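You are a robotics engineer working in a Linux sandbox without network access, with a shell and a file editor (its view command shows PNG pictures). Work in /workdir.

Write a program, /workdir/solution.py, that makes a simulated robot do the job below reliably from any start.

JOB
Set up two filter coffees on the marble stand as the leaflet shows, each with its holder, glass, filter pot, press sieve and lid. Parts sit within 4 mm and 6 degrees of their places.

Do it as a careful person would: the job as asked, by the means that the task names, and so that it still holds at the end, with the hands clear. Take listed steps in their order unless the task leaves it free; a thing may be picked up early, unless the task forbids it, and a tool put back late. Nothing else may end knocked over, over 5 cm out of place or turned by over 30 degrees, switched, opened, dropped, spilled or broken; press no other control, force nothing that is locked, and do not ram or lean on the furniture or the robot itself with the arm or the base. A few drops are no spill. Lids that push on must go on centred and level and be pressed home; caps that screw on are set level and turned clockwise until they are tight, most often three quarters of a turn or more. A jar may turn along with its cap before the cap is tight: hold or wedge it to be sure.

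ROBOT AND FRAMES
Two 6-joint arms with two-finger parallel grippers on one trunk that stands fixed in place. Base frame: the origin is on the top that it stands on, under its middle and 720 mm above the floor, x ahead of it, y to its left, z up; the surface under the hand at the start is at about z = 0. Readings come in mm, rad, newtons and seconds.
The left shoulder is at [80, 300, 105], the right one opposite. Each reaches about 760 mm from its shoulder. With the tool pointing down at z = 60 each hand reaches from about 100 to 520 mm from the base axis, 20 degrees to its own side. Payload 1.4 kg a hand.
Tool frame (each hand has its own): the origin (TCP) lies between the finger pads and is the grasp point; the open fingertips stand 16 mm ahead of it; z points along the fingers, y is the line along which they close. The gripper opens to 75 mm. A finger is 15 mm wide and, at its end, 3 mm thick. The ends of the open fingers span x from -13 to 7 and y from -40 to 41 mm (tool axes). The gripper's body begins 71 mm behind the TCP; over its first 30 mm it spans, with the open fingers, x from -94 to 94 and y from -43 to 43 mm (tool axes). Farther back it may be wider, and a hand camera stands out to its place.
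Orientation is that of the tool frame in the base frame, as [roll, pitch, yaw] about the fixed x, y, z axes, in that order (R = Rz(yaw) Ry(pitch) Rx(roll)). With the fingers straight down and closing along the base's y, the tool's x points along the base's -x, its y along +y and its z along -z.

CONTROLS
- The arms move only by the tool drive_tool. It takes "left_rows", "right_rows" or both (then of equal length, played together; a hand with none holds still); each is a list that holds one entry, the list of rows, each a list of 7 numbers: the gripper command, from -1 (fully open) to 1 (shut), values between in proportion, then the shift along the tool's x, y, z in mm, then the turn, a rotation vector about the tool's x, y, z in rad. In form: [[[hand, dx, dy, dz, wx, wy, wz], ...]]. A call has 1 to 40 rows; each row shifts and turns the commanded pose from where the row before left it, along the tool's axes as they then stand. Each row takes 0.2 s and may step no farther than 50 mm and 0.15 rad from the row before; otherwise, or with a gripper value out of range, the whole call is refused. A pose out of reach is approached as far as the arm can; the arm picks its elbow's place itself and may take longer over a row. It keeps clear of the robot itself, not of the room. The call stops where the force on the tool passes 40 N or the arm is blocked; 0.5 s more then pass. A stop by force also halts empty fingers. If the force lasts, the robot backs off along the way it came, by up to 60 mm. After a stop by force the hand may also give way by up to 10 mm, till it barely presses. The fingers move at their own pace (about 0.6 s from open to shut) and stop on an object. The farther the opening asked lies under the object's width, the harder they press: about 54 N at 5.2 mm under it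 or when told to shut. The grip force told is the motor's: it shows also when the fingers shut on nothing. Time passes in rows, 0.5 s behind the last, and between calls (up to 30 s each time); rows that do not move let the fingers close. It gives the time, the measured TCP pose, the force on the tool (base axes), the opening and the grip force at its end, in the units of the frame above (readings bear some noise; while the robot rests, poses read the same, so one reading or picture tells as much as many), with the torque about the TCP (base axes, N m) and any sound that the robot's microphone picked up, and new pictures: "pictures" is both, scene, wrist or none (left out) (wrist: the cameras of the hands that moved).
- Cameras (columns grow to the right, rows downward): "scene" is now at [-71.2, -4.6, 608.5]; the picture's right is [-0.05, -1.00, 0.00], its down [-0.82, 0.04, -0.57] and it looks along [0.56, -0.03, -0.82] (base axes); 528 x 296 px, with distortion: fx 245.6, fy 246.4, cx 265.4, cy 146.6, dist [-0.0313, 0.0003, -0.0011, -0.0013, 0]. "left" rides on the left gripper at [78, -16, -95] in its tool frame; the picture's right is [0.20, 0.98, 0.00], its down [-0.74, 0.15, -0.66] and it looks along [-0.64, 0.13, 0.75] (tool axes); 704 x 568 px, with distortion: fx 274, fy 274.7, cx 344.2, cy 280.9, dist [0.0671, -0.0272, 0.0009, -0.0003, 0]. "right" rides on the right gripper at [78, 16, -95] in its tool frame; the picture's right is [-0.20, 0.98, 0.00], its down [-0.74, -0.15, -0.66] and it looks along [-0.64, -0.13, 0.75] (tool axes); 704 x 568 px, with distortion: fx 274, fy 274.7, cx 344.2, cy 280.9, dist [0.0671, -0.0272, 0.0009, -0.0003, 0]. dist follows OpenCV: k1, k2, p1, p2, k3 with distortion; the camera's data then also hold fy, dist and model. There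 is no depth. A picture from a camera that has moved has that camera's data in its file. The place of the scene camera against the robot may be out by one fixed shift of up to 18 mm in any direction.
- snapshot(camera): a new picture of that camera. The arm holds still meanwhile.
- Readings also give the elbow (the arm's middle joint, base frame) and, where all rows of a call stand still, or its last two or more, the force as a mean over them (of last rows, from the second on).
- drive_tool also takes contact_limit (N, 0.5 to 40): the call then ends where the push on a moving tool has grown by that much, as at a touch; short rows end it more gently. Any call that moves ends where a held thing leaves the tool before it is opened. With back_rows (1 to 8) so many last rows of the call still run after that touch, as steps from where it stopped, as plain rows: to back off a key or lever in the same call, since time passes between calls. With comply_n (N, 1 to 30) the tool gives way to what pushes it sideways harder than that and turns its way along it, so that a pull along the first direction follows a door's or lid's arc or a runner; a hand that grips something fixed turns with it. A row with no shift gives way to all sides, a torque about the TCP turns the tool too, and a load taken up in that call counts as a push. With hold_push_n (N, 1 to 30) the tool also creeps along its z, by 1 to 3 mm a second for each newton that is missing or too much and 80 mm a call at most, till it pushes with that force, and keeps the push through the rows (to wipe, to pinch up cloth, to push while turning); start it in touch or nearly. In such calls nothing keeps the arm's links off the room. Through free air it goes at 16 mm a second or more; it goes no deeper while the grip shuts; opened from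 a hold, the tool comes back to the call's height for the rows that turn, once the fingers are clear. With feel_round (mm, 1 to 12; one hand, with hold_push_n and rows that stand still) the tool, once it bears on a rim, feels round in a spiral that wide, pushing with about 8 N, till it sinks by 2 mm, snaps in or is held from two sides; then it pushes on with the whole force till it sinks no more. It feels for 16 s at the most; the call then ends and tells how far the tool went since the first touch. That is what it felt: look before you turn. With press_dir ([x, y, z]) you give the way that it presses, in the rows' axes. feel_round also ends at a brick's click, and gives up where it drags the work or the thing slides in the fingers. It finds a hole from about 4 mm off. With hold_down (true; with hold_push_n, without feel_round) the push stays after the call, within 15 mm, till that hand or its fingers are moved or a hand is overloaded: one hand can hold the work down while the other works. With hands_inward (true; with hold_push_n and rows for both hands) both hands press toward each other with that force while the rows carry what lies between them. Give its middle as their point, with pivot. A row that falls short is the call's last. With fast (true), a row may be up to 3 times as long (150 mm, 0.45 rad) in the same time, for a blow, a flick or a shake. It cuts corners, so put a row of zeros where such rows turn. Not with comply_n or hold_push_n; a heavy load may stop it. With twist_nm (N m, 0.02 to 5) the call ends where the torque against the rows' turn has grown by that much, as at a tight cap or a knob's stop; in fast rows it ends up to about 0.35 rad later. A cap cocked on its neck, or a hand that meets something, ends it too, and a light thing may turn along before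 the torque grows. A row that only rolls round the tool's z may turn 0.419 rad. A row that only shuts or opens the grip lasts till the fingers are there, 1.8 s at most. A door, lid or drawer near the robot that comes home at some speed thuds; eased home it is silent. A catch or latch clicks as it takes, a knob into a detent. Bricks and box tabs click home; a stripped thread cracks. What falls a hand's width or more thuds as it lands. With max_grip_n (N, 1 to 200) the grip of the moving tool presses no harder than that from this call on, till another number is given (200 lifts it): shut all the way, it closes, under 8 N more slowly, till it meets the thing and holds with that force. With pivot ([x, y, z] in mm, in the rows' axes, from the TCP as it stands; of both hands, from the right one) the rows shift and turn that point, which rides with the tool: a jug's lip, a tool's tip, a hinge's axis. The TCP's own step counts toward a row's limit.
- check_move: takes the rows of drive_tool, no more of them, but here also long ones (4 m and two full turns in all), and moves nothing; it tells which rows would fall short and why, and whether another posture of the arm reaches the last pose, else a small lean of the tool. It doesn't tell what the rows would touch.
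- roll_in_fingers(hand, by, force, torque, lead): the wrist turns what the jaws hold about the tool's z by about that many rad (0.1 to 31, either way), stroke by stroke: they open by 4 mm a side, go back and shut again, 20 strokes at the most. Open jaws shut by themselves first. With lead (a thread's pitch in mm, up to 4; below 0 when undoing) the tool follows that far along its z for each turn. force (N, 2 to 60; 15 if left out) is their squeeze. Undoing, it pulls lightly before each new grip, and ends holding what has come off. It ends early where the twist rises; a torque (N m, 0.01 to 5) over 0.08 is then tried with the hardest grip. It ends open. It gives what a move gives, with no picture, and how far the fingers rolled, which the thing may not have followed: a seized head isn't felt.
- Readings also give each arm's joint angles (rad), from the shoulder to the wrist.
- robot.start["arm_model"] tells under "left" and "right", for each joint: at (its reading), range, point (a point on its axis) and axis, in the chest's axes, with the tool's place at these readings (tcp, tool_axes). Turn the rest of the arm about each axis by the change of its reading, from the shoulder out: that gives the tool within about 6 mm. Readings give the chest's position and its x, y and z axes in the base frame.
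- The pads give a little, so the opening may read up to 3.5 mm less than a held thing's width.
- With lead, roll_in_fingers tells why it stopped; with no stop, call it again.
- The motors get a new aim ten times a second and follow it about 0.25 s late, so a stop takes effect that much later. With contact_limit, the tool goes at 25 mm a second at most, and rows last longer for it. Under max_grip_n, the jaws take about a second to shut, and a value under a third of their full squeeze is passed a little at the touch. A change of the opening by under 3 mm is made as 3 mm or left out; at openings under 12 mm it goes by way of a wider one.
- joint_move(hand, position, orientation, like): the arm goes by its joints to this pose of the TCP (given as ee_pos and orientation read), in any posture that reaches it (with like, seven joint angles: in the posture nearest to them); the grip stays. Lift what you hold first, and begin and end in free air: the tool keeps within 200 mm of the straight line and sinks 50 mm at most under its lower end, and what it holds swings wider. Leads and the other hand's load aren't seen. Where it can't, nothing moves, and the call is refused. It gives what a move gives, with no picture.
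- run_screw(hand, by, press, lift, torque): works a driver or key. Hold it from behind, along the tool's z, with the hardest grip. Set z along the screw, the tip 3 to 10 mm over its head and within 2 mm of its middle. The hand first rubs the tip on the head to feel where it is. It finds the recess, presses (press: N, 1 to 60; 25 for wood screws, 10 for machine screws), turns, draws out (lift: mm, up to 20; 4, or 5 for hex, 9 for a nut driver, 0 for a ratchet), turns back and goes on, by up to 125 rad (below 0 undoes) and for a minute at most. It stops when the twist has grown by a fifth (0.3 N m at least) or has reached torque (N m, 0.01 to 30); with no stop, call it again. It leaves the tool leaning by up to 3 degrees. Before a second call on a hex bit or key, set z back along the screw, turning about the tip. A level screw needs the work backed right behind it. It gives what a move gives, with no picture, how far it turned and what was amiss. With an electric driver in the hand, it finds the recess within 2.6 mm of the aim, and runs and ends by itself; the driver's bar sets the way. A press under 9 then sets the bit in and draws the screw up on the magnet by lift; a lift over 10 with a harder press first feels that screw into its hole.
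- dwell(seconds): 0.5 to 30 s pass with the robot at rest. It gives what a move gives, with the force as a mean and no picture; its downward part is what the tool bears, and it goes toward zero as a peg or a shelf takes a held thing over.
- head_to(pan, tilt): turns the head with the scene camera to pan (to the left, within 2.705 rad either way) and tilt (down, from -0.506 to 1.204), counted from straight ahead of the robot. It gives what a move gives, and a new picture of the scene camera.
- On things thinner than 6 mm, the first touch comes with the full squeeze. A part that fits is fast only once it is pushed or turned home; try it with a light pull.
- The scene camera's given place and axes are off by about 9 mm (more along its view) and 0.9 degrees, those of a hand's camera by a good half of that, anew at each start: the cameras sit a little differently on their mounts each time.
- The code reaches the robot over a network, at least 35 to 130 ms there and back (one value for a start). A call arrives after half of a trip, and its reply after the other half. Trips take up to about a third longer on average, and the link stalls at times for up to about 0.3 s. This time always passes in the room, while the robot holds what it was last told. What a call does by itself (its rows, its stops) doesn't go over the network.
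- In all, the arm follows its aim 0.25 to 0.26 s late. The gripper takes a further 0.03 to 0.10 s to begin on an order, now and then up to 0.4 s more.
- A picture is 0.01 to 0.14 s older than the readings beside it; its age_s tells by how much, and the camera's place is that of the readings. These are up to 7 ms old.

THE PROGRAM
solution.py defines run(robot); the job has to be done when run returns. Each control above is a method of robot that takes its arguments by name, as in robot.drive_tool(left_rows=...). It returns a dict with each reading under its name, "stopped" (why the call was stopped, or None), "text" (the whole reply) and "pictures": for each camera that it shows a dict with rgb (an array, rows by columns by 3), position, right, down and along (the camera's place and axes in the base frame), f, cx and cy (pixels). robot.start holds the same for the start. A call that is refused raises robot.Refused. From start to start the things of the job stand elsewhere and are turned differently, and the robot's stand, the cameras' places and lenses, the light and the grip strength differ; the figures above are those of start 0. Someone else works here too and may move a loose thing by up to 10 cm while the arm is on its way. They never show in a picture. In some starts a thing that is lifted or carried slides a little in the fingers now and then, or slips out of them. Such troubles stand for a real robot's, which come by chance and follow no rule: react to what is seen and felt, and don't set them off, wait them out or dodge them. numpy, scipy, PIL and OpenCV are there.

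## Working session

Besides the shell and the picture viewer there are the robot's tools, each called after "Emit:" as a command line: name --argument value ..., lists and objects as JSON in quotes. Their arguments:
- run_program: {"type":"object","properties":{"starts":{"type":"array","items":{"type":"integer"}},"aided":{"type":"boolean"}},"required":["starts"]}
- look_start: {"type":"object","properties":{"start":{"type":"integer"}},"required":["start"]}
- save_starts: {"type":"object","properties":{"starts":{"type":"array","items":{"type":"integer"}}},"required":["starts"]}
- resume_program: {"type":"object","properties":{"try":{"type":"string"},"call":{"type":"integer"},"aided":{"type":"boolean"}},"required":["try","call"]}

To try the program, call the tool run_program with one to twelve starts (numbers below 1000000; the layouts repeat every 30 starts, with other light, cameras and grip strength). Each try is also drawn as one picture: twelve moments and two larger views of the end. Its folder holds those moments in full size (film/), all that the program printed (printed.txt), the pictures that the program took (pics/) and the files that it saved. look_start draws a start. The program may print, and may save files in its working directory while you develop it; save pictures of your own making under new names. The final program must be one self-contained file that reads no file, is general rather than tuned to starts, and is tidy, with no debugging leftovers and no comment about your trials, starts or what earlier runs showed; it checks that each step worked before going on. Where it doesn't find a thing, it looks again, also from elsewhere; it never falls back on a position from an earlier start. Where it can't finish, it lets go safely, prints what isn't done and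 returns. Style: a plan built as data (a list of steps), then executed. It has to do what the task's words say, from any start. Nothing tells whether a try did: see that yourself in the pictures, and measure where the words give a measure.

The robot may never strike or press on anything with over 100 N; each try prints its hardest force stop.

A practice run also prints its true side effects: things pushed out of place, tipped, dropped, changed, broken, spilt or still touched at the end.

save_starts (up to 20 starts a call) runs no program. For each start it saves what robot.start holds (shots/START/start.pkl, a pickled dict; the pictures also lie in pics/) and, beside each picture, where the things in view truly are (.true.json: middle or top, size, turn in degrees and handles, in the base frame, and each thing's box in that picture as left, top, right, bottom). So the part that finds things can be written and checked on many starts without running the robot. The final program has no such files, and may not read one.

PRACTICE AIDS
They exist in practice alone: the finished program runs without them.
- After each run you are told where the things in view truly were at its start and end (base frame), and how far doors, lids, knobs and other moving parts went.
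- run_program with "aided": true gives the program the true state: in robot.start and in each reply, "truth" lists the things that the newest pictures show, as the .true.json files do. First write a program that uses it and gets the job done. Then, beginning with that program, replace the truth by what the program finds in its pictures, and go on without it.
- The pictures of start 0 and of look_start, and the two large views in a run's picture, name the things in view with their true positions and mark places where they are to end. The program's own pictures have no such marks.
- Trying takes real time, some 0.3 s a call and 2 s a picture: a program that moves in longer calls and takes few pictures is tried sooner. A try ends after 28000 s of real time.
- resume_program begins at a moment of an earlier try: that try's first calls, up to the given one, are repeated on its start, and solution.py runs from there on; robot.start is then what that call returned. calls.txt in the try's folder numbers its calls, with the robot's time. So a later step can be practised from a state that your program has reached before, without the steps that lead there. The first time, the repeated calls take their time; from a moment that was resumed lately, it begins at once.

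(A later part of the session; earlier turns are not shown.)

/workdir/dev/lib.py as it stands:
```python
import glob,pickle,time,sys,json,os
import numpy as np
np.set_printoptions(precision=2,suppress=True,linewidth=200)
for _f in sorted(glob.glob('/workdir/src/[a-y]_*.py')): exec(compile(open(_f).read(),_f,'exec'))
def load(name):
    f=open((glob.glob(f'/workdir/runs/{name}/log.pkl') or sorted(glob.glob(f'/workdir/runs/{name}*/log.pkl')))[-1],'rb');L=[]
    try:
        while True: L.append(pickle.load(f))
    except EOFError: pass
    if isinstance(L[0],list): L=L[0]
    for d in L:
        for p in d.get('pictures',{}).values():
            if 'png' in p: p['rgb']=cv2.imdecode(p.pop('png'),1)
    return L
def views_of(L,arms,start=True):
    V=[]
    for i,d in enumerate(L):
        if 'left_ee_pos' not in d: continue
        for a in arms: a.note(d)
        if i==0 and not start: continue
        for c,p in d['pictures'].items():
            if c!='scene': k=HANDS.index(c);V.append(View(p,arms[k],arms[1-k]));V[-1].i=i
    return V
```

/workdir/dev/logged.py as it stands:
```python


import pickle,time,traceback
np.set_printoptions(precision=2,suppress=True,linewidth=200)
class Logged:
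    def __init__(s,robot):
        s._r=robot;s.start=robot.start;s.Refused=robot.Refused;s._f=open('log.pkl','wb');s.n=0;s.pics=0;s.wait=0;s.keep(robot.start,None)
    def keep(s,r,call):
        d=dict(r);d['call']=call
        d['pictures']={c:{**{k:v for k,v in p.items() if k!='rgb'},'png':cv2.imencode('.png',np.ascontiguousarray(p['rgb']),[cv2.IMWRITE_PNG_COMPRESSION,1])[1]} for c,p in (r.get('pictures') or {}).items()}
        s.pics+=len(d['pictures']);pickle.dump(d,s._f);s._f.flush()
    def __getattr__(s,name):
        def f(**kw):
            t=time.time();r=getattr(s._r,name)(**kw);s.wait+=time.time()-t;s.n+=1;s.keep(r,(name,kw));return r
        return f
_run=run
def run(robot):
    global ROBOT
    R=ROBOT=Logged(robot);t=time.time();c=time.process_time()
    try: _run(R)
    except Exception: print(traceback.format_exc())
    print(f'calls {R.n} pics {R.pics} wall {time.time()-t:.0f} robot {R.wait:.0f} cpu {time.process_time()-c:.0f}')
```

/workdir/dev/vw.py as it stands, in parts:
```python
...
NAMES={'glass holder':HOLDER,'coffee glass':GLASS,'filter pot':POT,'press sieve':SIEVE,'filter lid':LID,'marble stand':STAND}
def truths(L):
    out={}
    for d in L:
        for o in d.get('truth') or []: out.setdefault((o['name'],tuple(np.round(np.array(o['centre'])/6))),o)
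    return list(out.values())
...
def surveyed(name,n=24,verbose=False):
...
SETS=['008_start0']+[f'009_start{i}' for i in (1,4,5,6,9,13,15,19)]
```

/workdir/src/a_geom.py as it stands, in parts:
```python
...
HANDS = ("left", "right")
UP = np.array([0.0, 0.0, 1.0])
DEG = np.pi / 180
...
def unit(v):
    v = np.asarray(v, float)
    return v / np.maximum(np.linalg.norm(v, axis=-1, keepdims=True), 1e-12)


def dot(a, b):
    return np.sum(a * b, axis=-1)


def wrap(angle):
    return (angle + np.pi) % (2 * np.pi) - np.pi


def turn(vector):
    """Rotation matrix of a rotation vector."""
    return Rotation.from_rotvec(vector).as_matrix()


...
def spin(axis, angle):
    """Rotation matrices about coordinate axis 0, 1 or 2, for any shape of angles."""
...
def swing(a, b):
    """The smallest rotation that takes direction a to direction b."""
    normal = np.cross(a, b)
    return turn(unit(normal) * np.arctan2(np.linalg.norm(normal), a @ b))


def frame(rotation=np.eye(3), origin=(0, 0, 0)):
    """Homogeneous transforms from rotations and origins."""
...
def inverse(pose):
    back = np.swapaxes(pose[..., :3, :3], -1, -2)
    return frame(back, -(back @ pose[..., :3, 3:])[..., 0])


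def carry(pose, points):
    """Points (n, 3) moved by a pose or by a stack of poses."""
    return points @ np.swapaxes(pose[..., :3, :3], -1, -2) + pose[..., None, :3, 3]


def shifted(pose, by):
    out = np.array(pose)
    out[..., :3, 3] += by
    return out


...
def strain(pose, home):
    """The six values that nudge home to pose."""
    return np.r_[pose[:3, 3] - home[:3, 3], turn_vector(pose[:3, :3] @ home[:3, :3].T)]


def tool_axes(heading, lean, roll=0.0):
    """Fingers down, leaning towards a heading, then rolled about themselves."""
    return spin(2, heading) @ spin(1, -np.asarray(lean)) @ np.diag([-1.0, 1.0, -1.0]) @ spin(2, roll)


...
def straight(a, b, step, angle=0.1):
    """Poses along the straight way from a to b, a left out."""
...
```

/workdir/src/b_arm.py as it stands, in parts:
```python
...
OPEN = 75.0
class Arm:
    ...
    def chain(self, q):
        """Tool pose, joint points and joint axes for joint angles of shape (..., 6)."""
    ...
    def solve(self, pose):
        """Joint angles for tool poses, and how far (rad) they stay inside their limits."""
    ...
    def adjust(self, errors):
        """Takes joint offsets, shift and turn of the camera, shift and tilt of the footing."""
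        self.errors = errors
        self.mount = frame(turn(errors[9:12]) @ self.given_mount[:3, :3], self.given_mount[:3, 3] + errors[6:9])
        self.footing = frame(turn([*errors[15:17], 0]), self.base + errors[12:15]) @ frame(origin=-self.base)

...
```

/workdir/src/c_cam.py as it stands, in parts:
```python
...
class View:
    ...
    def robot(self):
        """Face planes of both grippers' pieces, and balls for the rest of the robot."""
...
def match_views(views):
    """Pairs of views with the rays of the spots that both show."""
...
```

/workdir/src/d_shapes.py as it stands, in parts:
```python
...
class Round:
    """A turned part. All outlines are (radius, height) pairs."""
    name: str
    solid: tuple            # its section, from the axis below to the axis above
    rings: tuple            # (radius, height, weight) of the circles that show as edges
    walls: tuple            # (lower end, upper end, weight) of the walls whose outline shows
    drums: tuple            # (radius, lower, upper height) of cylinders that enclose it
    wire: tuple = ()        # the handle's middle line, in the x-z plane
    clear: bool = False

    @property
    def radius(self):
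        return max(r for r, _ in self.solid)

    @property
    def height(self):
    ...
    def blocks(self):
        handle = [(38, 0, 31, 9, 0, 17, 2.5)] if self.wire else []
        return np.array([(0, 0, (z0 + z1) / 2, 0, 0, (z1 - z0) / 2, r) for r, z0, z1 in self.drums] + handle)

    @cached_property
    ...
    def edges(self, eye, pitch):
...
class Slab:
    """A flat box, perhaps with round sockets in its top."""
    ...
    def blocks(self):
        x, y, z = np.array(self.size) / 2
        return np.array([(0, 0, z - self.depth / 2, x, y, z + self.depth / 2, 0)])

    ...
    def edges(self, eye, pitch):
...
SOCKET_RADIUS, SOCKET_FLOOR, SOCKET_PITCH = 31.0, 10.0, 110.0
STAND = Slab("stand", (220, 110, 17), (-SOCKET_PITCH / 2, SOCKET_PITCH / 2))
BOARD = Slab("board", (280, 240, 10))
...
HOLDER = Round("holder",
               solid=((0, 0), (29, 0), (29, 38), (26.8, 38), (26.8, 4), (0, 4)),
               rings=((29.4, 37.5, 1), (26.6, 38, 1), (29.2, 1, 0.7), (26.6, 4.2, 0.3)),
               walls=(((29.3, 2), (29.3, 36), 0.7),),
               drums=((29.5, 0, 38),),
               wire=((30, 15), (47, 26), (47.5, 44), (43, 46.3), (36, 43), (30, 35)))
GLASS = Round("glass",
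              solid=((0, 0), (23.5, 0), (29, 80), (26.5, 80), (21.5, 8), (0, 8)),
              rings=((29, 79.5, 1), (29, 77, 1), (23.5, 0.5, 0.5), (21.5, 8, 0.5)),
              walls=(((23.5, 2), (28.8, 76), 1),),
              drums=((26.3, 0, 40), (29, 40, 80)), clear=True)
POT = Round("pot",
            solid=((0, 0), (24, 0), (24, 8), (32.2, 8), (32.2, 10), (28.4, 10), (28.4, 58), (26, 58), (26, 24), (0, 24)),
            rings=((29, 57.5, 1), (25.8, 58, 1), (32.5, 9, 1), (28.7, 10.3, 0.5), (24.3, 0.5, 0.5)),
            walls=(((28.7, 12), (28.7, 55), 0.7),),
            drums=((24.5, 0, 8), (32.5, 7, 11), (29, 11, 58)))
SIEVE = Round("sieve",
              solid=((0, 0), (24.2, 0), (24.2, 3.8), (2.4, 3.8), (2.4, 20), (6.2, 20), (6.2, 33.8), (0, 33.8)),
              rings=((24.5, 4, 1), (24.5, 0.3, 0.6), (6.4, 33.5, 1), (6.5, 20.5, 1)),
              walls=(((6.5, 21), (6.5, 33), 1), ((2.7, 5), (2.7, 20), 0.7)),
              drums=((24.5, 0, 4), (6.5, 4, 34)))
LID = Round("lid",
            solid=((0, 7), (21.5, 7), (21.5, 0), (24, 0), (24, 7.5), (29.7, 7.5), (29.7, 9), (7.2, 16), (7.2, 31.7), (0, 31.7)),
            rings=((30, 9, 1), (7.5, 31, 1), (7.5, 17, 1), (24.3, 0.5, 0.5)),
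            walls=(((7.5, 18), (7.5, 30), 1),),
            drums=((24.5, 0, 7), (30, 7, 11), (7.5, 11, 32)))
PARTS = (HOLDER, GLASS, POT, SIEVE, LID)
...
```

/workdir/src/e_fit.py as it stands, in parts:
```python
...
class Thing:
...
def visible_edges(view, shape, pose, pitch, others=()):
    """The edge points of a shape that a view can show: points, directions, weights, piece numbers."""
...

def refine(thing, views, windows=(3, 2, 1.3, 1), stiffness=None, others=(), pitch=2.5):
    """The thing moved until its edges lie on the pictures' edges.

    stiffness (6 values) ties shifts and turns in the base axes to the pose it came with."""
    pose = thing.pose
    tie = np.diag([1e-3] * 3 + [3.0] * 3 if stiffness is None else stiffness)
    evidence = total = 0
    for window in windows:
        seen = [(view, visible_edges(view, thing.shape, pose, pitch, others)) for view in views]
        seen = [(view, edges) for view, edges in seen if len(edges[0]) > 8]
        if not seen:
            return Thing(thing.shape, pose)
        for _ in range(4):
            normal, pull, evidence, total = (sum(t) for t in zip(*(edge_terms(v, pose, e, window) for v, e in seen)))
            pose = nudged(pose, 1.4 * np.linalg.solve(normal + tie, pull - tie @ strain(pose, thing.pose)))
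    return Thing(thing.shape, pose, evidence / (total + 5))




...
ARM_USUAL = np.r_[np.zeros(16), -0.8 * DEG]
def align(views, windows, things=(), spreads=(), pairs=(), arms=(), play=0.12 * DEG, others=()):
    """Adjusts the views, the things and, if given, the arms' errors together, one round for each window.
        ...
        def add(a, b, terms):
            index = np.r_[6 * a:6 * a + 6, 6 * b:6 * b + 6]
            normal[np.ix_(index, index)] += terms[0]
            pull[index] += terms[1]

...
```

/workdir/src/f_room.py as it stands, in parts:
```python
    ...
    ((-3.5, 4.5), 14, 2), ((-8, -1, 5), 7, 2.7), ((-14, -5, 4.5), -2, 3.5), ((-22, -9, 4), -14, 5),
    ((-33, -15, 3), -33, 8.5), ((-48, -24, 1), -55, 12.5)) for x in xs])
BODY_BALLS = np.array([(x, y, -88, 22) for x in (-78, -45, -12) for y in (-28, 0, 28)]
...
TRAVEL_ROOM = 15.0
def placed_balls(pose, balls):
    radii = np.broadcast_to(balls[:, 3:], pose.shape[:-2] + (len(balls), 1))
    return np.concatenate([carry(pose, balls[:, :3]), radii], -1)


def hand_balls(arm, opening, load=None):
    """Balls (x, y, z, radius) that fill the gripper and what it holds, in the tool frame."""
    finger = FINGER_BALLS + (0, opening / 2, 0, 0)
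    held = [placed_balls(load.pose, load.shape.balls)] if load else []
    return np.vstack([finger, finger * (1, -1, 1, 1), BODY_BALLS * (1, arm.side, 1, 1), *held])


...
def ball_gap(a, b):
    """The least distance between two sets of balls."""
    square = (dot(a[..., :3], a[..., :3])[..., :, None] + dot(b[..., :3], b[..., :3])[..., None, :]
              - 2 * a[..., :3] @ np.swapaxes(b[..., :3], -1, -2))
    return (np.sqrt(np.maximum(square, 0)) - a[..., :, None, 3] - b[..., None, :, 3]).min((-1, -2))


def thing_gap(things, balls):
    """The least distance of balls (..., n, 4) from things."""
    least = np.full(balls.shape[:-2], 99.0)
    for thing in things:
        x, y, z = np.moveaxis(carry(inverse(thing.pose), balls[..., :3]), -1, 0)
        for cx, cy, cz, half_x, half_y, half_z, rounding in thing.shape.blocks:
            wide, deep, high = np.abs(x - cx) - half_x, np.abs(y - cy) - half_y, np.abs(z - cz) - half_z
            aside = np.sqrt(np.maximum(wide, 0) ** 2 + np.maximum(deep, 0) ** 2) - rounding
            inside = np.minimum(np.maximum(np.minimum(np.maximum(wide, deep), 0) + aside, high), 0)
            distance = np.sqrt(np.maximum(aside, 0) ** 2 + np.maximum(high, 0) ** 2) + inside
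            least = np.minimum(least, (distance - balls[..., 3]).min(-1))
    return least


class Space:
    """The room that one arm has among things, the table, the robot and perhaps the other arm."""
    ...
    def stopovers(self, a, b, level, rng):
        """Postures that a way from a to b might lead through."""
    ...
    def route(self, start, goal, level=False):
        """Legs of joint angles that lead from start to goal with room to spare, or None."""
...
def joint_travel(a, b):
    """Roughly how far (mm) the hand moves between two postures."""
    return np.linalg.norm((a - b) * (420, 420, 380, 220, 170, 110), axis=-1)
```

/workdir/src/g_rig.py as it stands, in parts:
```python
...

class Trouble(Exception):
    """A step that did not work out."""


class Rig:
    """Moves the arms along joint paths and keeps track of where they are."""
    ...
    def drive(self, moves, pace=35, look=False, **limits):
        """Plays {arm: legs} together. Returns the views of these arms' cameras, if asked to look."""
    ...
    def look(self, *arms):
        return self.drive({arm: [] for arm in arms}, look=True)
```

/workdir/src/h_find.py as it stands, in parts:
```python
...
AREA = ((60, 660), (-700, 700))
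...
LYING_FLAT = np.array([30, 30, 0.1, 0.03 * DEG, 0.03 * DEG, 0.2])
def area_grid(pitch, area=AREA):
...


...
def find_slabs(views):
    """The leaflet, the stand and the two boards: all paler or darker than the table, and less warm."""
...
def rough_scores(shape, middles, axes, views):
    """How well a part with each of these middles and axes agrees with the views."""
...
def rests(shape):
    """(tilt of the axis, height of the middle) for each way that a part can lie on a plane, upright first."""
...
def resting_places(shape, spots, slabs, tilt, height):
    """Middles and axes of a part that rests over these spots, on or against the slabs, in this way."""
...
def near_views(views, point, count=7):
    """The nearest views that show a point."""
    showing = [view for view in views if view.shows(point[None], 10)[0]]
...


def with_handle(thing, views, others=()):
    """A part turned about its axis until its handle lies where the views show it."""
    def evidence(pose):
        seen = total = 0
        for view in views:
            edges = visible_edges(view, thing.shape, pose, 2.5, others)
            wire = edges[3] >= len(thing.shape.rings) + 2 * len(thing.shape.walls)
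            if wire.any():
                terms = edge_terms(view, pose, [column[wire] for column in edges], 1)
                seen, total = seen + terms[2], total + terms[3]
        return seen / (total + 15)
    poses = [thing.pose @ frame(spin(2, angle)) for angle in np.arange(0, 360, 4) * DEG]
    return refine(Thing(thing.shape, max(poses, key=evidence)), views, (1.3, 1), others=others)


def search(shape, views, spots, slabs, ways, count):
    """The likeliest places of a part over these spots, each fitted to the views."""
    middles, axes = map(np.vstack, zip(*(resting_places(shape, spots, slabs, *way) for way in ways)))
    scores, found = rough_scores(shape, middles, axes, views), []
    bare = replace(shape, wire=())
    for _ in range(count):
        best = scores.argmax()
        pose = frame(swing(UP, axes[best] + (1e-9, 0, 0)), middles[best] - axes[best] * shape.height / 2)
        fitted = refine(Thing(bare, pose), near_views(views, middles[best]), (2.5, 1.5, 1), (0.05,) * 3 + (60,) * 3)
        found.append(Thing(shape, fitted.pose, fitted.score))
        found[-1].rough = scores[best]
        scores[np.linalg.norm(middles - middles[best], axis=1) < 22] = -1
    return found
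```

```bash
cd /workdir && python - <<'EOF'
s=open('src/h_find.py').read()
i=s.index('def search(')
s=s[:i]+'''def search(shape, views, area, slabs, taken, ways, count):
    """The likeliest places of a part in an area, beside things already taken, each fitted to the views."""
    places = []
    for tilt, height in ways:
        spots = area_grid(6 if 0.1 < tilt < 3 else 4, area).reshape(-1, 2)
        balls = np.column_stack([spots, np.broadcast_to((20, 0), spots.shape)])[:, None]
        places.append(resting_places(shape, spots[thing_gap(taken, balls) > 14], slabs, tilt, height))
    middles, axes = map(np.vstack, zip(*places))
    scores, found = rough_scores(shape, middles, axes, views), []
    for _ in range(count * (len(scores) > 0)):
        best = scores.argmax()
        pose = frame(swing(UP, axes[best] + (1e-9, 0, 0)), middles[best] - axes[best] * shape.height / 2)
        fitted = refine(Thing(replace(shape, wire=()), pose), near_views(views, middles[best]), (2.5, 1.5, 1),
                        (4, 4, 3, 0.12, 0.12, 0.12), taken)
        found.append(Thing(shape, fitted.pose, fitted.score))
        scores[np.linalg.norm(middles - middles[best], axis=1) < 22] = -1
    return found


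def overlap(a, b):
    return np.linalg.norm((a.middle - b.middle)[:2]) < 0.8 * (a.shape.radius + b.shape.radius)


def find_parts(views, wanted, area, slabs, taken, any_way=False):
    """Parts of the wanted shapes, as many as are listed of each, that the views show in an area.

    The glasses come last, when the plainer parts no longer pass for them."""
    found = []
    for shapes in ((HOLDER, POT, SIEVE, LID), (GLASS,)):
        likely = [thing for shape in shapes if shape in wanted for thing in
                  search(shape, views, area, slabs, [*taken, *found],
                         rests(shape)[:None if any_way else 1 + shape.clear], 6)]
        for thing in sorted(likely, key=lambda thing: -thing.score):
            if (thing.score > thing.shape.plain and not any(overlap(thing, other) for other in found)
                    and [other.shape for other in found].count(thing.shape) < wanted.count(thing.shape)):
                found.append(thing)
    return [with_handle(thing, near_views(views, thing.middle), [*taken, *(t for t in found if t is not thing)])
            if thing.shape.wire else thing for thing in found]


def track(thing, views, spread, axes=np.eye(3), others=()):
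    """A part fitted anew near its last pose; the spread (three mm, three rad) is along the given axes."""
    draws = np.random.default_rng(0).normal(size=(20000, 6))
    steps = draws * spread
    turned = turn(steps[:, 3:] @ axes.T * 1.0) @ thing.pose[:3, :3]
    middles = thing.middle + steps[:, :3] @ axes.T
    scores = rough_scores(thing.shape, middles, turned[:, :, 2], views) - 0.002 * dot(draws, draws)
    starts = [thing.pose]
    for _ in range(2):
        best = scores.argmax()
        axis = turned[best, :, 2]
        starts.append(frame(swing(thing.pose[:3, 2], axis) @ thing.pose[:3, :3],
                            middles[best] - axis * thing.shape.height / 2))
        scores[np.linalg.norm(middles - middles[best], axis=1) < 3] = -1
    fits = [refine(Thing(thing.shape, pose), views, (3, 2, 1.3, 1), (3, 3, 3, 0.05, 0.05, 0.1), others) for pose in starts]
    return max(fits, key=lambda fit: fit.score - 0.002 * np.linalg.norm(fit.middle - thing.middle))
'''.replace(" * 1.0)",")")
s=s.replace("return refine(Thing(thing.shape, max(poses, key=evidence)), views, (1.3, 1), others=others)",
"return refine(Thing(thing.shape, max(poses, key=evidence)), views, (1.3, 1), (3, 3, 3, 0.1, 0.1, 0.1), others)")
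open('src/h_find.py','w').write(s)
s=open('src/e_fit.py').read()
s=s.replace('''def refine(thing, views, windows=(3, 2, 1.3, 1), stiffness=None, others=(), pitch=2.5):
    """The thing moved until its edges lie on the pictures' edges.

    stiffness (6 values) ties shifts and turns in the base axes to the pose it came with."""
    pose = thing.pose
    tie = np.diag([1e-3] * 3 + [3.0] * 3 if stiffness is None else stiffness)
''','''def refine(thing, views, windows, spread, others=()):
    """The thing moved until its edges lie on the pictures' edges, within each window (pixels) in turn.

    The spread (three mm, three rad) ties it to the pose it came with."""
    pose, tie = thing.pose, np.diag(np.asarray(spread, float) ** -2)
''').replace("visible_edges(view, thing.shape, pose, pitch, others)) for view","visible_edges(view, thing.shape, pose, 2.5, others)) for view")
open('src/e_fit.py','w').write(s)
s=open('src/d_shapes.py').read()
s=s.replace('''    drums: tuple            # (radius, lower, upper height) of cylinders that enclose it
''','''    drums: tuple            # (outer, inner radius, lower, upper height) of tubes that enclose it
    plain: float            # the fit score from which it counts as seen
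''')
s=s.replace("handle = [(38, 0, 31, 9, 0, 17, 2.5)]","handle = [(38, 0, 31, 9, 0, 17, 2.5, 0)]")
s=s.replace("(z1 - z0) / 2, r) for r, z0, z1 in self.drums]","(z1 - z0) / 2, r, bore) for r, bore, z0, z1 in self.drums]")
s=s.replace("for r, z0, z1 in self.drums\n","for r, _, z0, z1 in self.drums\n")
s=s.replace("z + self.depth / 2, 0)])","z + self.depth / 2, 0, 0)])")
s=s.replace("drums=((29.5, 0, 38),),","drums=((29.5, 0, 0, 38),), plain=0.5,")
s=s.replace("drums=((26.3, 0, 40), (29, 40, 80)),","drums=((26.3, 0, 0, 40), (29, 0, 40, 80)), plain=0.42,")
s=s.replace("drums=((24.5, 0, 8), (32.5, 7, 11), (29, 11, 58)))","drums=((24.5, 0, 0, 24), (32.5, 0, 7, 11), (29, 25.7, 11, 58)), plain=0.52)")
s=s.replace("drums=((24.5, 0, 4), (6.5, 4, 34)))","drums=((24.5, 0, 0, 4), (6.5, 0, 4, 34)), plain=0.5)")
s=s.replace("drums=((24.5, 0, 7), (30, 7, 11), (7.5, 11, 32)))","drums=((24.5, 0, 0, 7), (30, 0, 7, 11), (7.5, 0, 11, 32)), plain=0.52)")
open('src/d_shapes.py','w').write(s)
s=open('src/f_room.py').read()
s=s.replace("half_z, rounding in","half_z, rounding, bore in")
s=s.replace('''            inside = np.minimum(''','''            if bore:
                aside = np.maximum(aside, bore - rounding - aside)
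            inside = np.minimum(''')
s=s.replace("((-33, -15, 3), -33, 8.5)","((-14, 6), -8, 3.5), ((-27, 4), -23, 6.5), ((-33, -15, 3), -33, 8.5)")
open('src/f_room.py','w').write(s)
s=open('src/g_rig.py').read()
s+='''
    def slide(self, arm, pose, pace=15, look=False):
        """Moves the tool straight to a pose."""
        q, spare = arm.solve(np.concatenate([arm.pose[None], straight(arm.pose, pose, 10)]))
        if spare[1:].min() < -0.02:
            raise Trouble("a straight move leads out of reach")
        return self.drive({arm: [q]}, pace, look)

    def steer(self, arm, pose, share=(0.8, 0.8, 0.8, 0.5, 0.5, 0.5)):
        """Moves the tool to a nearby pose, and takes a share of what it misses into the next commands."""
        self.drive({arm: [np.array([arm.solve(pose)[0]] * 2)]})
        miss = strain(pose, arm.pose)
        arm.bias = np.clip(arm.bias + miss * share, -BIAS_LIMIT, BIAS_LIMIT)
        return miss

    def grip(self, arm, opening):
        arm.wanted_opening = opening
        self.drive({arm: []}, max_grip_n=GRIP_FORCE)
'''
s=s.replace('''class Trouble(''','''GRIP_FORCE = 20
BIAS_LIMIT = np.array([15, 15, 15, 0.07, 0.07, 0.07])


class Trouble(''')
open('src/g_rig.py','w').write(s)
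EOF
cat > src/i_plan.py <<'EOF'


# ---------------------------------------------------------------- choosing grasps and viewpoints

@dataclass(frozen=True)
class Handling:
    """How a part is held, and where it belongs."""
    grip_height: float      # the place on its axis that the pads take
    grip_depth: float       # how far ahead of the TCP that place lies
    width: float            # its width there
    opening: float          # the fingers' opening before and after
    base: object            # the shape it goes on
    seat: float             # its height over the base's origin when home
    insertion: float        # how far it goes down from the base's rim


HANDLING = {HOLDER: Handling(29, 0, 58, OPEN, STAND, SOCKET_FLOOR, STAND.height - SOCKET_FLOOR),
            GLASS: Handling(60, 0, 56, OPEN, HOLDER, 4, 34),
            POT: Handling(42, 0, 57, OPEN, GLASS, 72, 8),
            SIEVE: Handling(27.5, 8, 13, 32, POT, 24, 34),
            LID: Handling(26, 8, 15, 44, POT, 50.5, 7.5)}
LEANS = np.arange(-180, 180, 10) * DEG
HEADINGS = np.arange(0, 360, 10) * DEG
BACK_OFF = 70.0
HOVER = 22.0


def backed(pose, distance):
    return shifted(pose, -distance * pose[..., :3, 2])


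@lru_cache(None)
def grasps(shape):
    """Tool poses (lean, heading) in a part's frame, and how good a hold each gives."""
    handling = HANDLING[shape]
    poses = backed(frame(tool_axes(HEADINGS, LEANS[:, None]), handling.grip_height * UP), handling.grip_depth)
    worth = np.tile(1 - 0.2 * np.abs(LEANS[:, None] - 10 * DEG), (1, len(HEADINGS)))
    if shape.wire:
        worth *= np.interp(np.abs(np.sin(HEADINGS)), (0, 0.55, 0.8, 0.81), (1, 0.95, 0.6, 0))
    return poses, worth


def ease(arm, tools, part, things, rise):
    """0 to 1: how freely a hand comes to tool poses at a part, and rises from there with it."""
    opening = HANDLING[part.shape].opening
    stages = np.stack([tools, backed(tools, 0.5 * BACK_OFF), backed(tools, BACK_OFF), shifted(tools, rise * UP)], -3)
    q, spare = arm.solve(stages)
    value = np.interp(spare.min(-1), (0.02, 0.06, 0.15, 0.4), (0, 0.4, 0.85, 1))
    fit = value > 0
    near = [thing for thing in things if thing_gap([thing], np.array([[*part.middle, 0]])) < 330]
    value[fit] *= np.interp(Space(arm, near, opening=opening).room(q[fit]).min(-1), (1, 3, 8, 20), (0, 0.5, 0.9, 1))
    value[fit] *= thing_gap([part], placed_balls(tools[fit], hand_balls(arm, opening))) > 0.5
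    return value


def best_grasp(shape, here, there):
    """The worth and the (arm, lean, heading) of the best grasp that is easy at both ends of a move."""
    if not shape.wire:
        there = there.max(-1, keepdims=True)
    worth = grasps(shape)[1] * np.minimum(here, there) * (0.9 + 0.1 * np.maximum(here, there))
    return worth.max(), np.unravel_index(worth.argmax(), worth.shape)


def stopover_poses(part, things, arms, rng):
    """Poses, clear of everything, in which a part could be set down on the way."""
    spots = area_grid(20, ((140, 500), (-560, 560))).reshape(-1, 2)
    balls = np.column_stack([spots, np.broadcast_to((5, 0), spots.shape)])[:, None]
    boards = [thing for thing in things if thing.shape is BOARD]
    edge = thing_gap(boards, balls)
    inner = np.max([(np.array(BOARD.size[:2]) / 2 - np.abs(carry(inverse(board.pose), balls[:, 0, :3])[:, :2])).min(1)
                    for board in boards], 0)
    room = thing_gap([thing for thing in things if thing.shape is not BOARD], balls + (0, 0, 15, 0))
    reach = np.min([np.linalg.norm(spots - arm.base[:2], axis=1) for arm in arms], 0)
    ways = rests(part.shape)
    ways = ways[:1] + [way for way in ways[1:-1][-1:] if part.tilt > 0.6 and part.shape is not SIEVE and part.shape is not LID]
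    poses = []
    for tilt, height in ways:
        needed = np.hypot(part.shape.radius, part.shape.height / 2 * np.sin(tilt)) + 12 * bool(part.shape.wire)
        worth = np.minimum(room, 100) - 0.15 * np.abs(reach - 300) - 0.05 * np.linalg.norm(spots - part.middle[:2], axis=1)
        worth[(room < needed + 18) | (np.maximum(edge, inner) < needed + 5)] = -np.inf
        for _ in range(12 if not tilt and not part.shape.wire else 5):
            best = worth.argmax()
            if np.isfinite(worth[best]):
                middle = np.array([*spots[best], height + BOARD.height * (inner[best] > 0)])
                yaws = rng.uniform(0, 1) + np.arange(0, 360, 45) * DEG if tilt or part.shape.wire else [0]
                poses += [frame(spin(2, yaw) @ spin(1, tilt), middle) @ frame(origin=-part.shape.height / 2 * UP)
                          for yaw in yaws]
            worth[np.linalg.norm(spots - spots[best], axis=1) < 70] = -np.inf
    return poses


def plan_move(part, goal, things, arms, shunned):
    """The first move of the best way to bring a part to its goal: arm, grasp and where to put it.

    Where no grasp suits both ends, the way leads over one or two stopovers. Grasps near the
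    shunned (arm, tool pose) pairs count for less."""
    shape, tools = part.shape, grasps(part.shape)[0]

    def eases(pose, rise):
        return np.array([ease(arm, pose @ tools, Thing(shape, pose), things, rise) for arm in arms])

    here, there = eases(part.pose, 25), eases(goal, HANDLING[shape].insertion + HOVER)
    for arm, tool in shunned:
        alike = np.einsum("ij,...ij->...", tool[:3, :3], (part.pose @ tools)[..., :3, :3]) > 2.8
        here[arms.index(arm)] *= np.where(alike, 0.5, 0.9)
    worth, grasp = best_grasp(shape, here, there)
    ways = [(worth, grasp, goal)]
    if worth < 0.35:
        poses = stopover_poses(part, things, arms, np.random.default_rng(len(shunned)))
        stops = [eases(pose, 25) for pose in poses]
        last = [best_grasp(shape, stop, there)[0] for stop in stops]
        for pose, stop, direct in zip(poses, stops, last):
            worth, grasp = best_grasp(shape, here, stop)
            onward = direct if direct > 0.5 or not worth else max(
                0.6 * min(best_grasp(shape, stop, further)[0], final) for further, final in zip(stops, last))
            ways.append((0.6 * min(worth, max(direct, onward)) + 0.01 * worth * onward, grasp, pose))
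    worth, (k, lean, heading), pose = max(ways, key=lambda way: way[0])
    say(f'   plan {worth:.2f} {arms[k].hand} lean {LEANS[lean]/DEG:.0f} tilt {part.tilt/DEG:.0f}', 'direct' if pose is goal else f'stopover {pose[:3,3]} {pose[:3,2]}')  #dev
    if worth <= 0:
        raise Trouble(f"no hand can move the {shape.name}")
    return arms[k], tools[lean, heading], pose


def viewpoints(space, point, distances, across=None):
    """Postures, best first, from which an arm's camera sees a point, if possible square to a line of sight."""
    arm = space.arm
    axes = tool_axes(HEADINGS[:, None, None], np.arange(0, 70, 10)[:, None] * DEG, np.array([-40, 0, 40]) * DEG)
    sight = unit([-0.33, 0.08 * arm.side, 0.94])
    tools = np.concatenate([frame(axes, point - axes @ (arm.mount[:3, 3] + distance * sight)).reshape(-1, 4, 4)
                            for distance in distances])
    q, spare = arm.solve(tools)
    q, spare, eyes = q[spare > 0.08], spare[spare > 0.08], (tools @ arm.mount)[spare > 0.08, :3, 3]
    ways, distance = unit(eyes - point), np.linalg.norm(eyes - point, axis=1)
    line = point + ways[:, None] * np.linspace(60, distance, 10).T[..., None]
    line = np.concatenate([line, np.full(line.shape[:2] + (1,), 12.0)], -1)
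    clear = thing_gap(space.things, line)
    if space.other is not None:
        clear = np.minimum(clear, ball_gap(line, space.other))
    worth = np.minimum(spare, 0.3) + clear.clip(-25, 8) / 20 - distance / 250
    if across is not None:
        worth -= 1.5 * (ways @ unit(across)) ** 2 + np.abs(ways[:, 2] - 0.5)
    room = space.room(q)
    return q[room > 14][np.argsort(-(worth + np.minimum(room, 30) / 60)[room > 14])]
EOF
cat > src/j_job.py <<'EOF'


# ---------------------------------------------------------------- the job

# Tool poses of the left hand: x, y, z (mm), heading, lean, roll (degrees). The right hand mirrors them.
SURVEY = [(120, 590, 170, 50, 20, 70), (230, 510, 160, 5, 15, 60), (320, 480, 140, -40, 40, 5),
          (380, 500, 170, -20, 50, 15), (360, 530, 160, 100, 20, -40), (410, 410, 180, 85, 45, -20),
          (380, 310, 190, 40, 15, -75), (370, 240, 150, 60, 40, -20), (190, 290, 210, -10, 45, 70),
          (120, 70, 160, -85, 55, -50), (240, 110, 150, -90, 50, 5), (350, 130, 160, -70, 5, 70)]
PARKED = (270, 400, 215, 15, 35, 0)
UNSEEN = [Thing(Slab("loose things", (520, 1500, 95)), frame(origin=(390, 0, 0))),
          Thing(Slab("leaflet's range", (200, 900, 300)), frame(origin=(600, 0, 0)))]
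MIDDLE_WALL = Thing(Slab("between the arms", (2000, 20, 900)), np.eye(4))


def posture(arm, x, y, z, heading, lean, roll):
    return arm.solve(frame(tool_axes(arm.side * heading * DEG, lean * DEG, arm.side * roll * DEG),
                           (x, arm.side * y, z)))[0]


@dataclass(frozen=True)
class Step:
    """One part of one coffee, put in its place."""
    shape: Round
    coffee: int

    def __str__(self):
        return f"the {HANDS[self.coffee]} coffee's {self.shape.name}"

    @property
    def base(self):
        shape = HANDLING[self.shape].base
        return None if shape is STAND else Step(shape, self.coffee)


PLAN = [Step(shape, coffee) for shape in (HOLDER, GLASS, POT, SIEVE, LID) for coffee in (0, 1)]
ATTEMPTS = 8


class Job:
    """What is known of the table, and the skills that carry out the steps."""

    def __init__(self, robot):
        self.rig = Rig(robot)
        self.arms = self.rig.arms
        self.slabs = []                             # leaflet, stand, two boards
        self.parts = {}                             # step -> where its part was last seen
        self.lost = set(PLAN)                       # steps whose part has to be looked for
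        self.done = set()
        self.shunned = {step: [] for step in PLAN}  # grasps that led to trouble

    @property
    def stand(self):
        return self.slabs[1]

    def things(self, *but):
        """All that stands on the table, but the parts of these steps and those in a hand."""
        away = {*but, *self.lost, *(arm.step for arm in self.arms if arm.load)}
        return self.slabs + [part for step, part in self.parts.items() if step not in away]

    def space(self, arm, extra=()):
        return Space(arm, [*self.things(), *extra], self.rig.other(arm), max(arm.opening, arm.wanted_opening), arm.load)

    # ------------------------------------------------------------ getting about

    def travel(self, arm, goals, extra=(), look=False):
        """Takes an arm to the first of some postures that it finds a free way to."""
        space = self.space(arm, extra)
        for goal in goals:
            for level in ([False] if not arm.load else [True] if arm.load.shape is POT else [True, False]):
                legs = space.route(arm.q, goal, level)
                if legs:
                    arm.bias = np.zeros(6)
                    return self.rig.drive({arm: legs}, 25 if arm.load else 35, look)
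        raise Trouble(f"the {arm.hand} arm finds no free way")

    def park(self, arm, extra=()):
        goal = posture(arm, *PARKED)
        if joint_travel(arm.q, goal) > 25:
            self.travel(arm, [goal], extra)

    # ------------------------------------------------------------ looking

    def tour(self, things):
        """Views from all survey poses that both hands can get to among these things."""
        views = []
        for pose in SURVEY:
            moves = {arm: Space(arm, [*things, MIDDLE_WALL]).route(arm.q, posture(arm, *pose)) for arm in self.arms}
            views += self.rig.drive({arm: legs for arm, legs in moves.items() if legs}, look=True)
        return views

    def survey(self):
        """Calibrates arms and cameras on the room, and finds the stand and the parts."""
        for arm in self.arms:
            arm.adjust(ARM_USUAL)
        self.rig.drive({arm: [arm.q - np.outer((0, 0.15), np.eye(6)[1])] for arm in self.arms}, max_grip_n=GRIP_FORCE)
        views = self.tour(UNSEEN)
        pairs = match_views(views)
        align(views, np.geomspace(40, 1, 24), pairs=pairs, arms=self.arms, play=0.02 * DEG)
        align(views, [1] * 5, pairs=pairs, arms=self.arms)
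        self.slabs = find_slabs(views)
        align(views, np.geomspace(4, 0.9, 10), self.slabs[1:], [LYING_FLAT] * 3, pairs, self.arms)
        ends = [carry(self.stand.pose, np.array([[x, 0, 0]]))[0] for x in STAND.sockets]
        reach = [[np.linalg.norm((end - arm.base)[:2]) for end in ends] for arm in self.arms]
        if max(reach[0][0], reach[1][1]) > max(reach[0][1], reach[1][0]):
            self.stand.pose = self.stand.pose @ frame(spin(2, np.pi))
        self.take_in(find_parts(views, [step.shape for step in PLAN], ((100, 620), (-640, 640)),
                                self.slabs[2:], self.slabs[:2]))
        for arm in self.arms:
            self.park(arm, UNSEEN[:1])

    def take_in(self, found):
        """Gives found parts to the steps that lack one, the left ones to the left coffee."""
        for part in sorted(found, key=lambda part: -abs(part.middle[1] - self.stand.middle[1])):
            side = int(part.middle[1] < self.stand.middle[1])
            step = min((step for step in self.lost if step.shape is part.shape), key=lambda step: step.coffee != side)
            self.parts[step] = part
            self.lost.remove(step)
            say(f'found {step} {part.score:.2f} {part.middle} tilt {part.tilt/DEG:.0f}')  #dev

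    def lose(self, step):
        self.lost.add(step)
        self.done.discard(step)

    def look_around(self, point, danger):
        """Views of the surroundings of a point from several sides."""
        views = []
        for arm in sorted(self.arms, key=lambda arm: np.linalg.norm(point - arm.base)):
            self.park(self.rig.other(arm), danger)
            options = viewpoints(self.space(arm, danger), point, (280, 340))
            for _ in range(3):
                if len(options) and len(views) < 5:
                    try:
                        views += self.travel(arm, options[:4], danger, look=True)
                    except Trouble:
                        pass
                    eyes = (arm.chain(options)[0] @ arm.mount)[:, :3, 3]
                    options = options[np.linalg.norm(eyes - (arm.pose @ arm.mount)[:3, 3], axis=1) > 130]
        return views

    def locate(self, step):
        """Looks for a part round where it was last seen, then all over the table."""
        def seek(views, area, any_way):
            self.take_in(find_parts(views, [s.shape for s in self.lost], area, self.slabs[1:],
                                    [thing for thing in self.things() if thing not in self.slabs[1:]], any_way))

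        if step in self.parts:
            x, y, _ = self.parts[step].middle
            danger = [Thing(Slab("lost part's range", (280, 280, 95)), frame(origin=(x, y, 0)))]
            views = self.look_around(np.array([x, y, 30]), danger)
            seek(views, ((x - 150, x + 150), (y - 150, y + 150)), True)
        if step in self.lost:
            for arm in self.arms:
                self.park(arm, UNSEEN[:1])
            seek(self.tour(self.things() + UNSEEN[:1]), AREA, True)
        if step in self.lost:
            raise Trouble(f"{step} is not to be found")

    def sight(self, step, views, spread, axes=np.eye(3)):
        """Fits a part anew in some views; one that they don't show counts as lost."""
        part = track(self.parts[step], views, spread, axes, self.things(step))
        say(f'   sight {step.shape.name} {part.score:.2f} moved {part.middle-self.parts[step].middle} tilt {part.tilt/DEG:.1f}')  #dev
        if part.score < part.shape.plain:
            self.lose(step)
            raise Trouble(f"{step} is not where it was")
        self.parts[step] = part
        return part

    # ------------------------------------------------------------ taking and putting

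    def seat(self, step):
        """The pose in which a part rests on what it belongs on, as that now stands."""
        height = HANDLING[step.shape].seat
        if step.base is None:
            x = STAND.sockets[step.coffee]
            return self.stand.pose @ frame(spin(2, np.pi * (x < 0)), (x, 0, height))
        return frame(origin=self.parts[step.base].pose[:3, 3] + height * self.parts[step.base].pose[:3, 2])

    def place(self, step):
        """The pose that the leaflet gives a part on the stand."""
        return self.seat(step) if step.base is None else shifted(self.place(step.base), HANDLING[step.shape].seat * UP)

    def take(self, step, arm, grasp):
        """Comes to a part, looking twice on the way, grips it and lifts it clear."""
        handling, views = HANDLING[step.shape], []
        self.park(self.rig.other(arm))
        self.travel(arm, [arm.solve(backed(self.parts[step].pose @ grasp, BACK_OFF))[0]])
        self.rig.grip(arm, OPEN)
        part = self.sight(step, self.rig.look(arm), (3, 3, 1, 0.03, 0.03, 0.03))
        self.rig.grip(arm, handling.opening)
        tool = part.pose @ grasp
        views = self.rig.slide(arm, backed(tool, 0.45 * BACK_OFF), look=True)
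        part = self.sight(step, views, (2, 2, 1, 0.02, 0.02, 0.02))
        tool = part.pose @ grasp
        self.rig.steer(arm, backed(tool, 0.35 * BACK_OFF))
        self.rig.slide(arm, backed(tool, 4), 10)
        for _ in range(3):
            miss = self.rig.steer(arm, tool)
            if np.linalg.norm(miss[:3]) < 1.5:
                break
        self.rig.grip(arm, 0)
        say(f'   gripped {arm.opening} {self.rig.reply[arm.hand+"_gripper_force"]} miss {miss[:3]} then {strain(tool,arm.pose)[:3]}')  #dev
        if abs(arm.opening - handling.width) > 5:
            raise Trouble(f"the fingers missed {step}")
        held = inverse(arm.pose) @ part.pose
        held[1, 3] -= carry(held, handling.grip_height * UP[None])[0, 1]
        arm.load, arm.step = Thing(step.shape, held), step
        self.done.discard(step)
        self.rise(arm)

    def rise(self, arm):
        """Lifts a held part straight up until it is clear of things."""
        q, spare = arm.solve(shifted(arm.pose, np.outer(np.arange(20, 70, 5), UP)))
        room = np.where(np.minimum.accumulate(spare) > 0.01, self.space(arm).room(q), -99)
        self.rig.slide(arm, arm.chain(q[np.minimum(room, TRAVEL_ROOM).argmax()])[0], 10)

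    def release(self, arm):
        """Opens the fingers and draws them back."""
        shape = arm.load.shape
        self.parts[arm.step] = Thing(shape, arm.pose @ arm.load.pose)
        self.rig.grip(arm, min(OPEN, HANDLING[shape].opening - 6 * (shape is SIEVE)))
        arm.load = None
        self.rig.slide(arm, backed(arm.pose, 0.7 * BACK_OFF), 12)
        self.rig.grip(arm, OPEN)

    def watch(self, arm, point):
        """Brings the other hand's camera to look at a point, square to this hand's."""
        other = self.rig.other(arm)
        across = (arm.pose @ arm.mount)[:3, 3] - point
        self.travel(other, viewpoints(self.space(other), point, (170, 200, 240, 300, 380), across)[:6])

    def gauge(self, arm, bases):
        """Measures the held part and the things under it in both hands' pictures."""
        views = self.rig.look(*self.arms)
        tool, step = arm.pose, arm.step
        self.parts[step] = Thing(step.shape, tool @ arm.load.pose)
        held = track(self.parts[step], views, (4, 1, 4, 0.02, 0.1, 0.02), tool[:3, :3], self.things())
        fixed = [base for base in bases]
        before = [b.pose for b in fixed]  #dev
        align(views, (3, 2, 1.5, 1.2, 1, 1, 1), [held, *fixed],
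              [(3, 3, 3, 0.05, 0.05, 0.05)] + [(2, 2, 0.5, 0.01, 0.01, 0.01)] * len(fixed),
              others=[thing for thing in self.things() if thing not in fixed])
        say(f'   gauge held {held.score:.2f} {strain(inverse(tool)@held.pose,arm.load.pose)*SC}', *[f'| {b.shape.name} {b.score:.2f} {strain(b.pose,p)[:3]}' for b,p in zip(fixed,before)])  #dev
        arm.load = Thing(step.shape, inverse(tool) @ held.pose, held.score)

    def tool_for(self, arm, goal, like):
        """The tool pose that puts the held part at a goal, turned about its axis like another pose."""
        if arm.load.shape.wire:
            return goal @ inverse(arm.load.pose)
        held = like @ arm.load.pose
        return frame(swing(held[:3, 2], goal[:3, 2]) @ held[:3, :3], goal[:3, 3]) @ inverse(arm.load.pose)

    def put(self, arm, stopover=None):
        """Carries the held part to its seat or to a stopover, and sets it down there."""
        step, load = arm.step, arm.load
        insertion = 0 if stopover is not None else HANDLING[step.shape].insertion
        bases = [] if stopover is not None else self.stack(step.base)[-2:]

        def goal():
            return self.seat(step) if stopover is None else stopover

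        turns = frame(spin(2, [0] if step.shape.wire else np.arange(0, 360, 5) * DEG))
        tools = goal() @ turns @ inverse(load.pose)
        worth = ease(arm, tools, Thing(step.shape, goal()), self.things(), insertion + HOVER)
        if worth.max() <= 0:
            raise Trouble(f"{step} can't be put down as it is held")
        self.park(self.rig.other(arm))
        best = np.argsort(-worth)[:np.count_nonzero(worth):3][:4]
        self.travel(arm, arm.solve(shifted(tools[best], (insertion + HOVER) * UP))[0])
        self.watch(arm, goal()[:3, 3] + (insertion + 10) * UP)
        self.gauge(arm, bases)
        for heights in ((14, 11, 8, 6), (4, 2.5)):
            tool = self.tool_for(arm, goal(), arm.pose)
            for height in heights + heights[-1:] * 4:
                miss = self.rig.steer(arm, shifted(tool, (insertion + height) * UP))
                say(f'      steer {height} {miss*SC}', level=2)  #dev
                if height == heights[-1] and np.linalg.norm(miss[:2]) < (1.5 if height > 5 else 0.7):
                    break
            if heights[-1] > 5:
                self.gauge(arm, bases)
        for height in [*np.arange(insertion, max(insertion - 8, 0), -2.5), *np.arange(insertion - 10, 0, -6), 0, -1.5]:
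            miss = self.rig.steer(arm, shifted(tool, height * UP), (0.5, 0.5, 0, 0, 0, 0))
            say(f'      down {height} {miss*SC} F {self.rig.reply[arm.hand+"_ft_force"]}', level=2)  #dev
            if miss[2] < -5 and height > 0:
                break
        say(f'   lowered to {height} miss {miss*SC}')  #dev
        if height - miss[2] > 4:
            self.rig.slide(arm, shifted(tool, (insertion + HOVER) * UP), 10)
            raise Trouble(f"{step} did not go down into its seat")
        self.release(arm)
        views = self.rig.look(*self.arms)
        part = self.sight(step, views, (2, 2, 2, 0.03, 0.03, 0.03))
        align(views, (2, 1.5, 1, 1), [part, *bases], [(3, 3, 3, 0.05, 0.05, 0.05)] + [(2, 2, 0.5, 0.01, 0.01, 0.01)] * len(bases),
              others=[thing for thing in self.things() if thing not in (part, *bases)])
        if stopover is None:
            off = strain(part.pose, self.place(step))
            say(f'   placed {part.score:.2f} off place {off*SC} off seat {strain(part.pose,self.seat(step))[:3]}')  #dev
            self.done.add(step)

    def stack(self, step):
        """The stand and the parts on it, up to that of a step."""
        return [self.stand] if step is None else self.stack(step.base) + [self.parts[step]]

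    def work_on(self, step):
        """One move towards the end of a step."""
        holding = [arm for arm in self.arms if arm.load]
        if holding:
            return self.put(holding[0])
        if step in self.lost:
            self.locate(step)
        goal = self.seat(step)
        arm, grasp, target = plan_move(self.parts[step], goal, self.things(step), self.arms, self.shunned[step])
        self.take(step, arm, grasp)
        self.put(arm, None if target is goal else target)

    def recover(self):
        for arm in self.arms:
            if arm.load and abs(arm.opening - HANDLING[arm.load.shape].width) > 8:
                self.parts[arm.step] = Thing(arm.load.shape, arm.pose @ arm.load.pose)
                self.lose(arm.step)
                arm.load = None
            if not arm.load:
                self.rig.grip(arm, OPEN)
                self.rig.slide(arm, backed(arm.pose, 30))


def run(robot):
    job = Job(robot)
    globals()['JOB'] = job  #dev
    job.survey()
    for step in PLAN:
        for _ in range(3):
            say(f'{step} call {robot.n}')  #dev
            try:
                job.work_on(step)
            except Trouble as trouble:
                print(trouble)
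                job.recover()
            if step in job.done:
                break
        else:
            break
    for arm in job.arms:
        job.park(arm)
EOF
cat >> dev/logged.py <<'EOF'
SC=np.array([1,1,1,1/DEG,1/DEG,1/DEG])
_notes=open('notes.txt','w')
def say(*a,level=1): print(f'[{ROBOT.n}]',*a,file=_notes,flush=True)
EOF
cat >> dev/lib.py <<'EOF'
SC=np.array([1,1,1,1/DEG,1/DEG,1/DEG])
def say(*a,level=1): print(*a)
EOF
cat > dev/t13.py <<'EOF'
exec(open('/workdir/dev/vw.py').read())
class Rb: n=0
for n in SETS[int(sys.argv[1])::2]:
    L,arms,V,slabs=surveyed(n);G=gauge(L,slabs);T=truths(L);t=time.time()
    F=find_parts(V,list(PARTS)*2,((100,620),(-640,640)),slabs[2:],slabs[:2]);out=[]
    pickle.dump([(f.shape.name,f.pose,f.score) for f in F],open(f'runs/{n}/parts.pkl','wb'))
    for f in F:
        c=carry(G@f.pose,np.array([[10*(f.shape is HOLDER),0,f.shape.height/2+5*(f.shape is HOLDER)]]))[0];o=min([o for o in T if o['name'] in NAMES],key=lambda o:np.linalg.norm(o['centre']-c));d=np.linalg.norm(o['centre']-c)
        out.append(f"{f.shape.name[:3]} {f.score:.2f}"+(f" {d:.0f}/{f.tilt/DEG-o['tilt']:.0f}" if NAMES[o['name']] is f.shape and d<15 else f" WRONG({o['name'].split()[1][:3]} {d:.0f})")+(f"/y{wrap(np.arctan2(*(G@f.pose)[1::-1,0])-o['yaw']*DEG)/DEG:.0f}" if f.shape is HOLDER else ''))
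    print(n,len(F),f'{time.time()-t:.0f}s',' | '.join(out))
EOF
export OMP_NUM_THREADS=1; python dev/t13.py 0 > /tmp/o0 2>&1 & export OMP_NUM_THREADS=1; python dev/t13.py 1; wait; cat /tmp/o0
```

```text
009_start1 10 31s pot 0.85 1/1 | lid 0.85 1/1 | pot 0.82 1/-0 | lid 0.80 2/1 | hol 0.75 1/2/y-0 | hol 0.72 2/1/y-1 | sie 0.72 1/0 | sie 0.65 2/0 | gla 0.65 2/0 | gla 0.58 2/-0
009_start5 10 29s pot 0.83 1/1 | lid 0.83 1/0 | lid 0.77 1/-0 | hol 0.71 2/1/y0 | hol 0.67 1/3/y1 | sie 0.70 1/1 | pot 0.63 2/1 | sie 0.62 1/1 | gla 0.55 3/0 | gla 0.51 2/-0
009_start9 9 29s pot 0.87 1/1 | lid 0.83 1/0 | hol 0.75 3/2/y3 | lid 0.78 1/1 | hol 0.73 1/3/y0 | pot 0.77 2/1 | sie 0.70 3/1 | gla 0.68 2/0 | gla 0.67 3/-0
009_start15 10 31s lid 0.80 2/1 | pot 0.78 2/1 | pot 0.78 1/0 | hol 0.74 2/1/y2 | lid 0.70 1/0 | hol 0.64 3/2/y-2 | sie 0.63 3/0 | sie 0.51 2/-0 | gla 0.66 1/1 | gla 0.62 3/1
008_start0 10 31s lid 0.80 1/-0 | pot 0.80 1/-0 | pot 0.74 1/1 | hol 0.72 2/1/y1 | lid 0.73 1/1 | hol 0.67 2/2/y-2 | sie 0.67 2/1 | sie 0.65 2/1 | gla 0.55 2/0 | gla 0.51 2/1
009_start4 10 31s pot 0.85 2/1 | hol 0.76 1/1/y0 | lid 0.79 1/0 | pot 0.77 1/0 | hol 0.75 3/1/y0 | lid 0.73 2/1 | sie 0.67 2/-0 | sie 0.67 2/0 | gla 0.67 2/0 | gla 0.61 3/-1
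009_start6 10 30s pot 0.84 2/1 | lid 0.81 2/2 | lid 0.77 1/-1 | hol 0.71 1/1/y1 | hol 0.65 2/3/y-1 | sie 0.67 2/0 | pot 0.66 2/2 | sie 0.63 2/1 | gla 0.57 2/0 | gla 0.57 2/1
009_start13 10 29s pot 0.82 1/1 | hol 0.75 2/0/y-1 | lid 0.80 1/0 | hol 0.73 3/1/y0 | lid 0.76 2/-1 | pot 0.72 2/0 | sie 0.64 2/1 | sie 0.63 1/1 | gla 0.67 2/1 | gla 0.57 2/0
009_start19 9 32s lid 0.73 4/1 | hol 0.67 1/3/y-1 | hol 0.68 4/0/y-0 | pot 0.69 6/1 | pot 0.69 2/0 | lid 0.68 2/1 | sie 0.57 1/1 | gla 0.58 2/0 | gla 0.54 11/2
```

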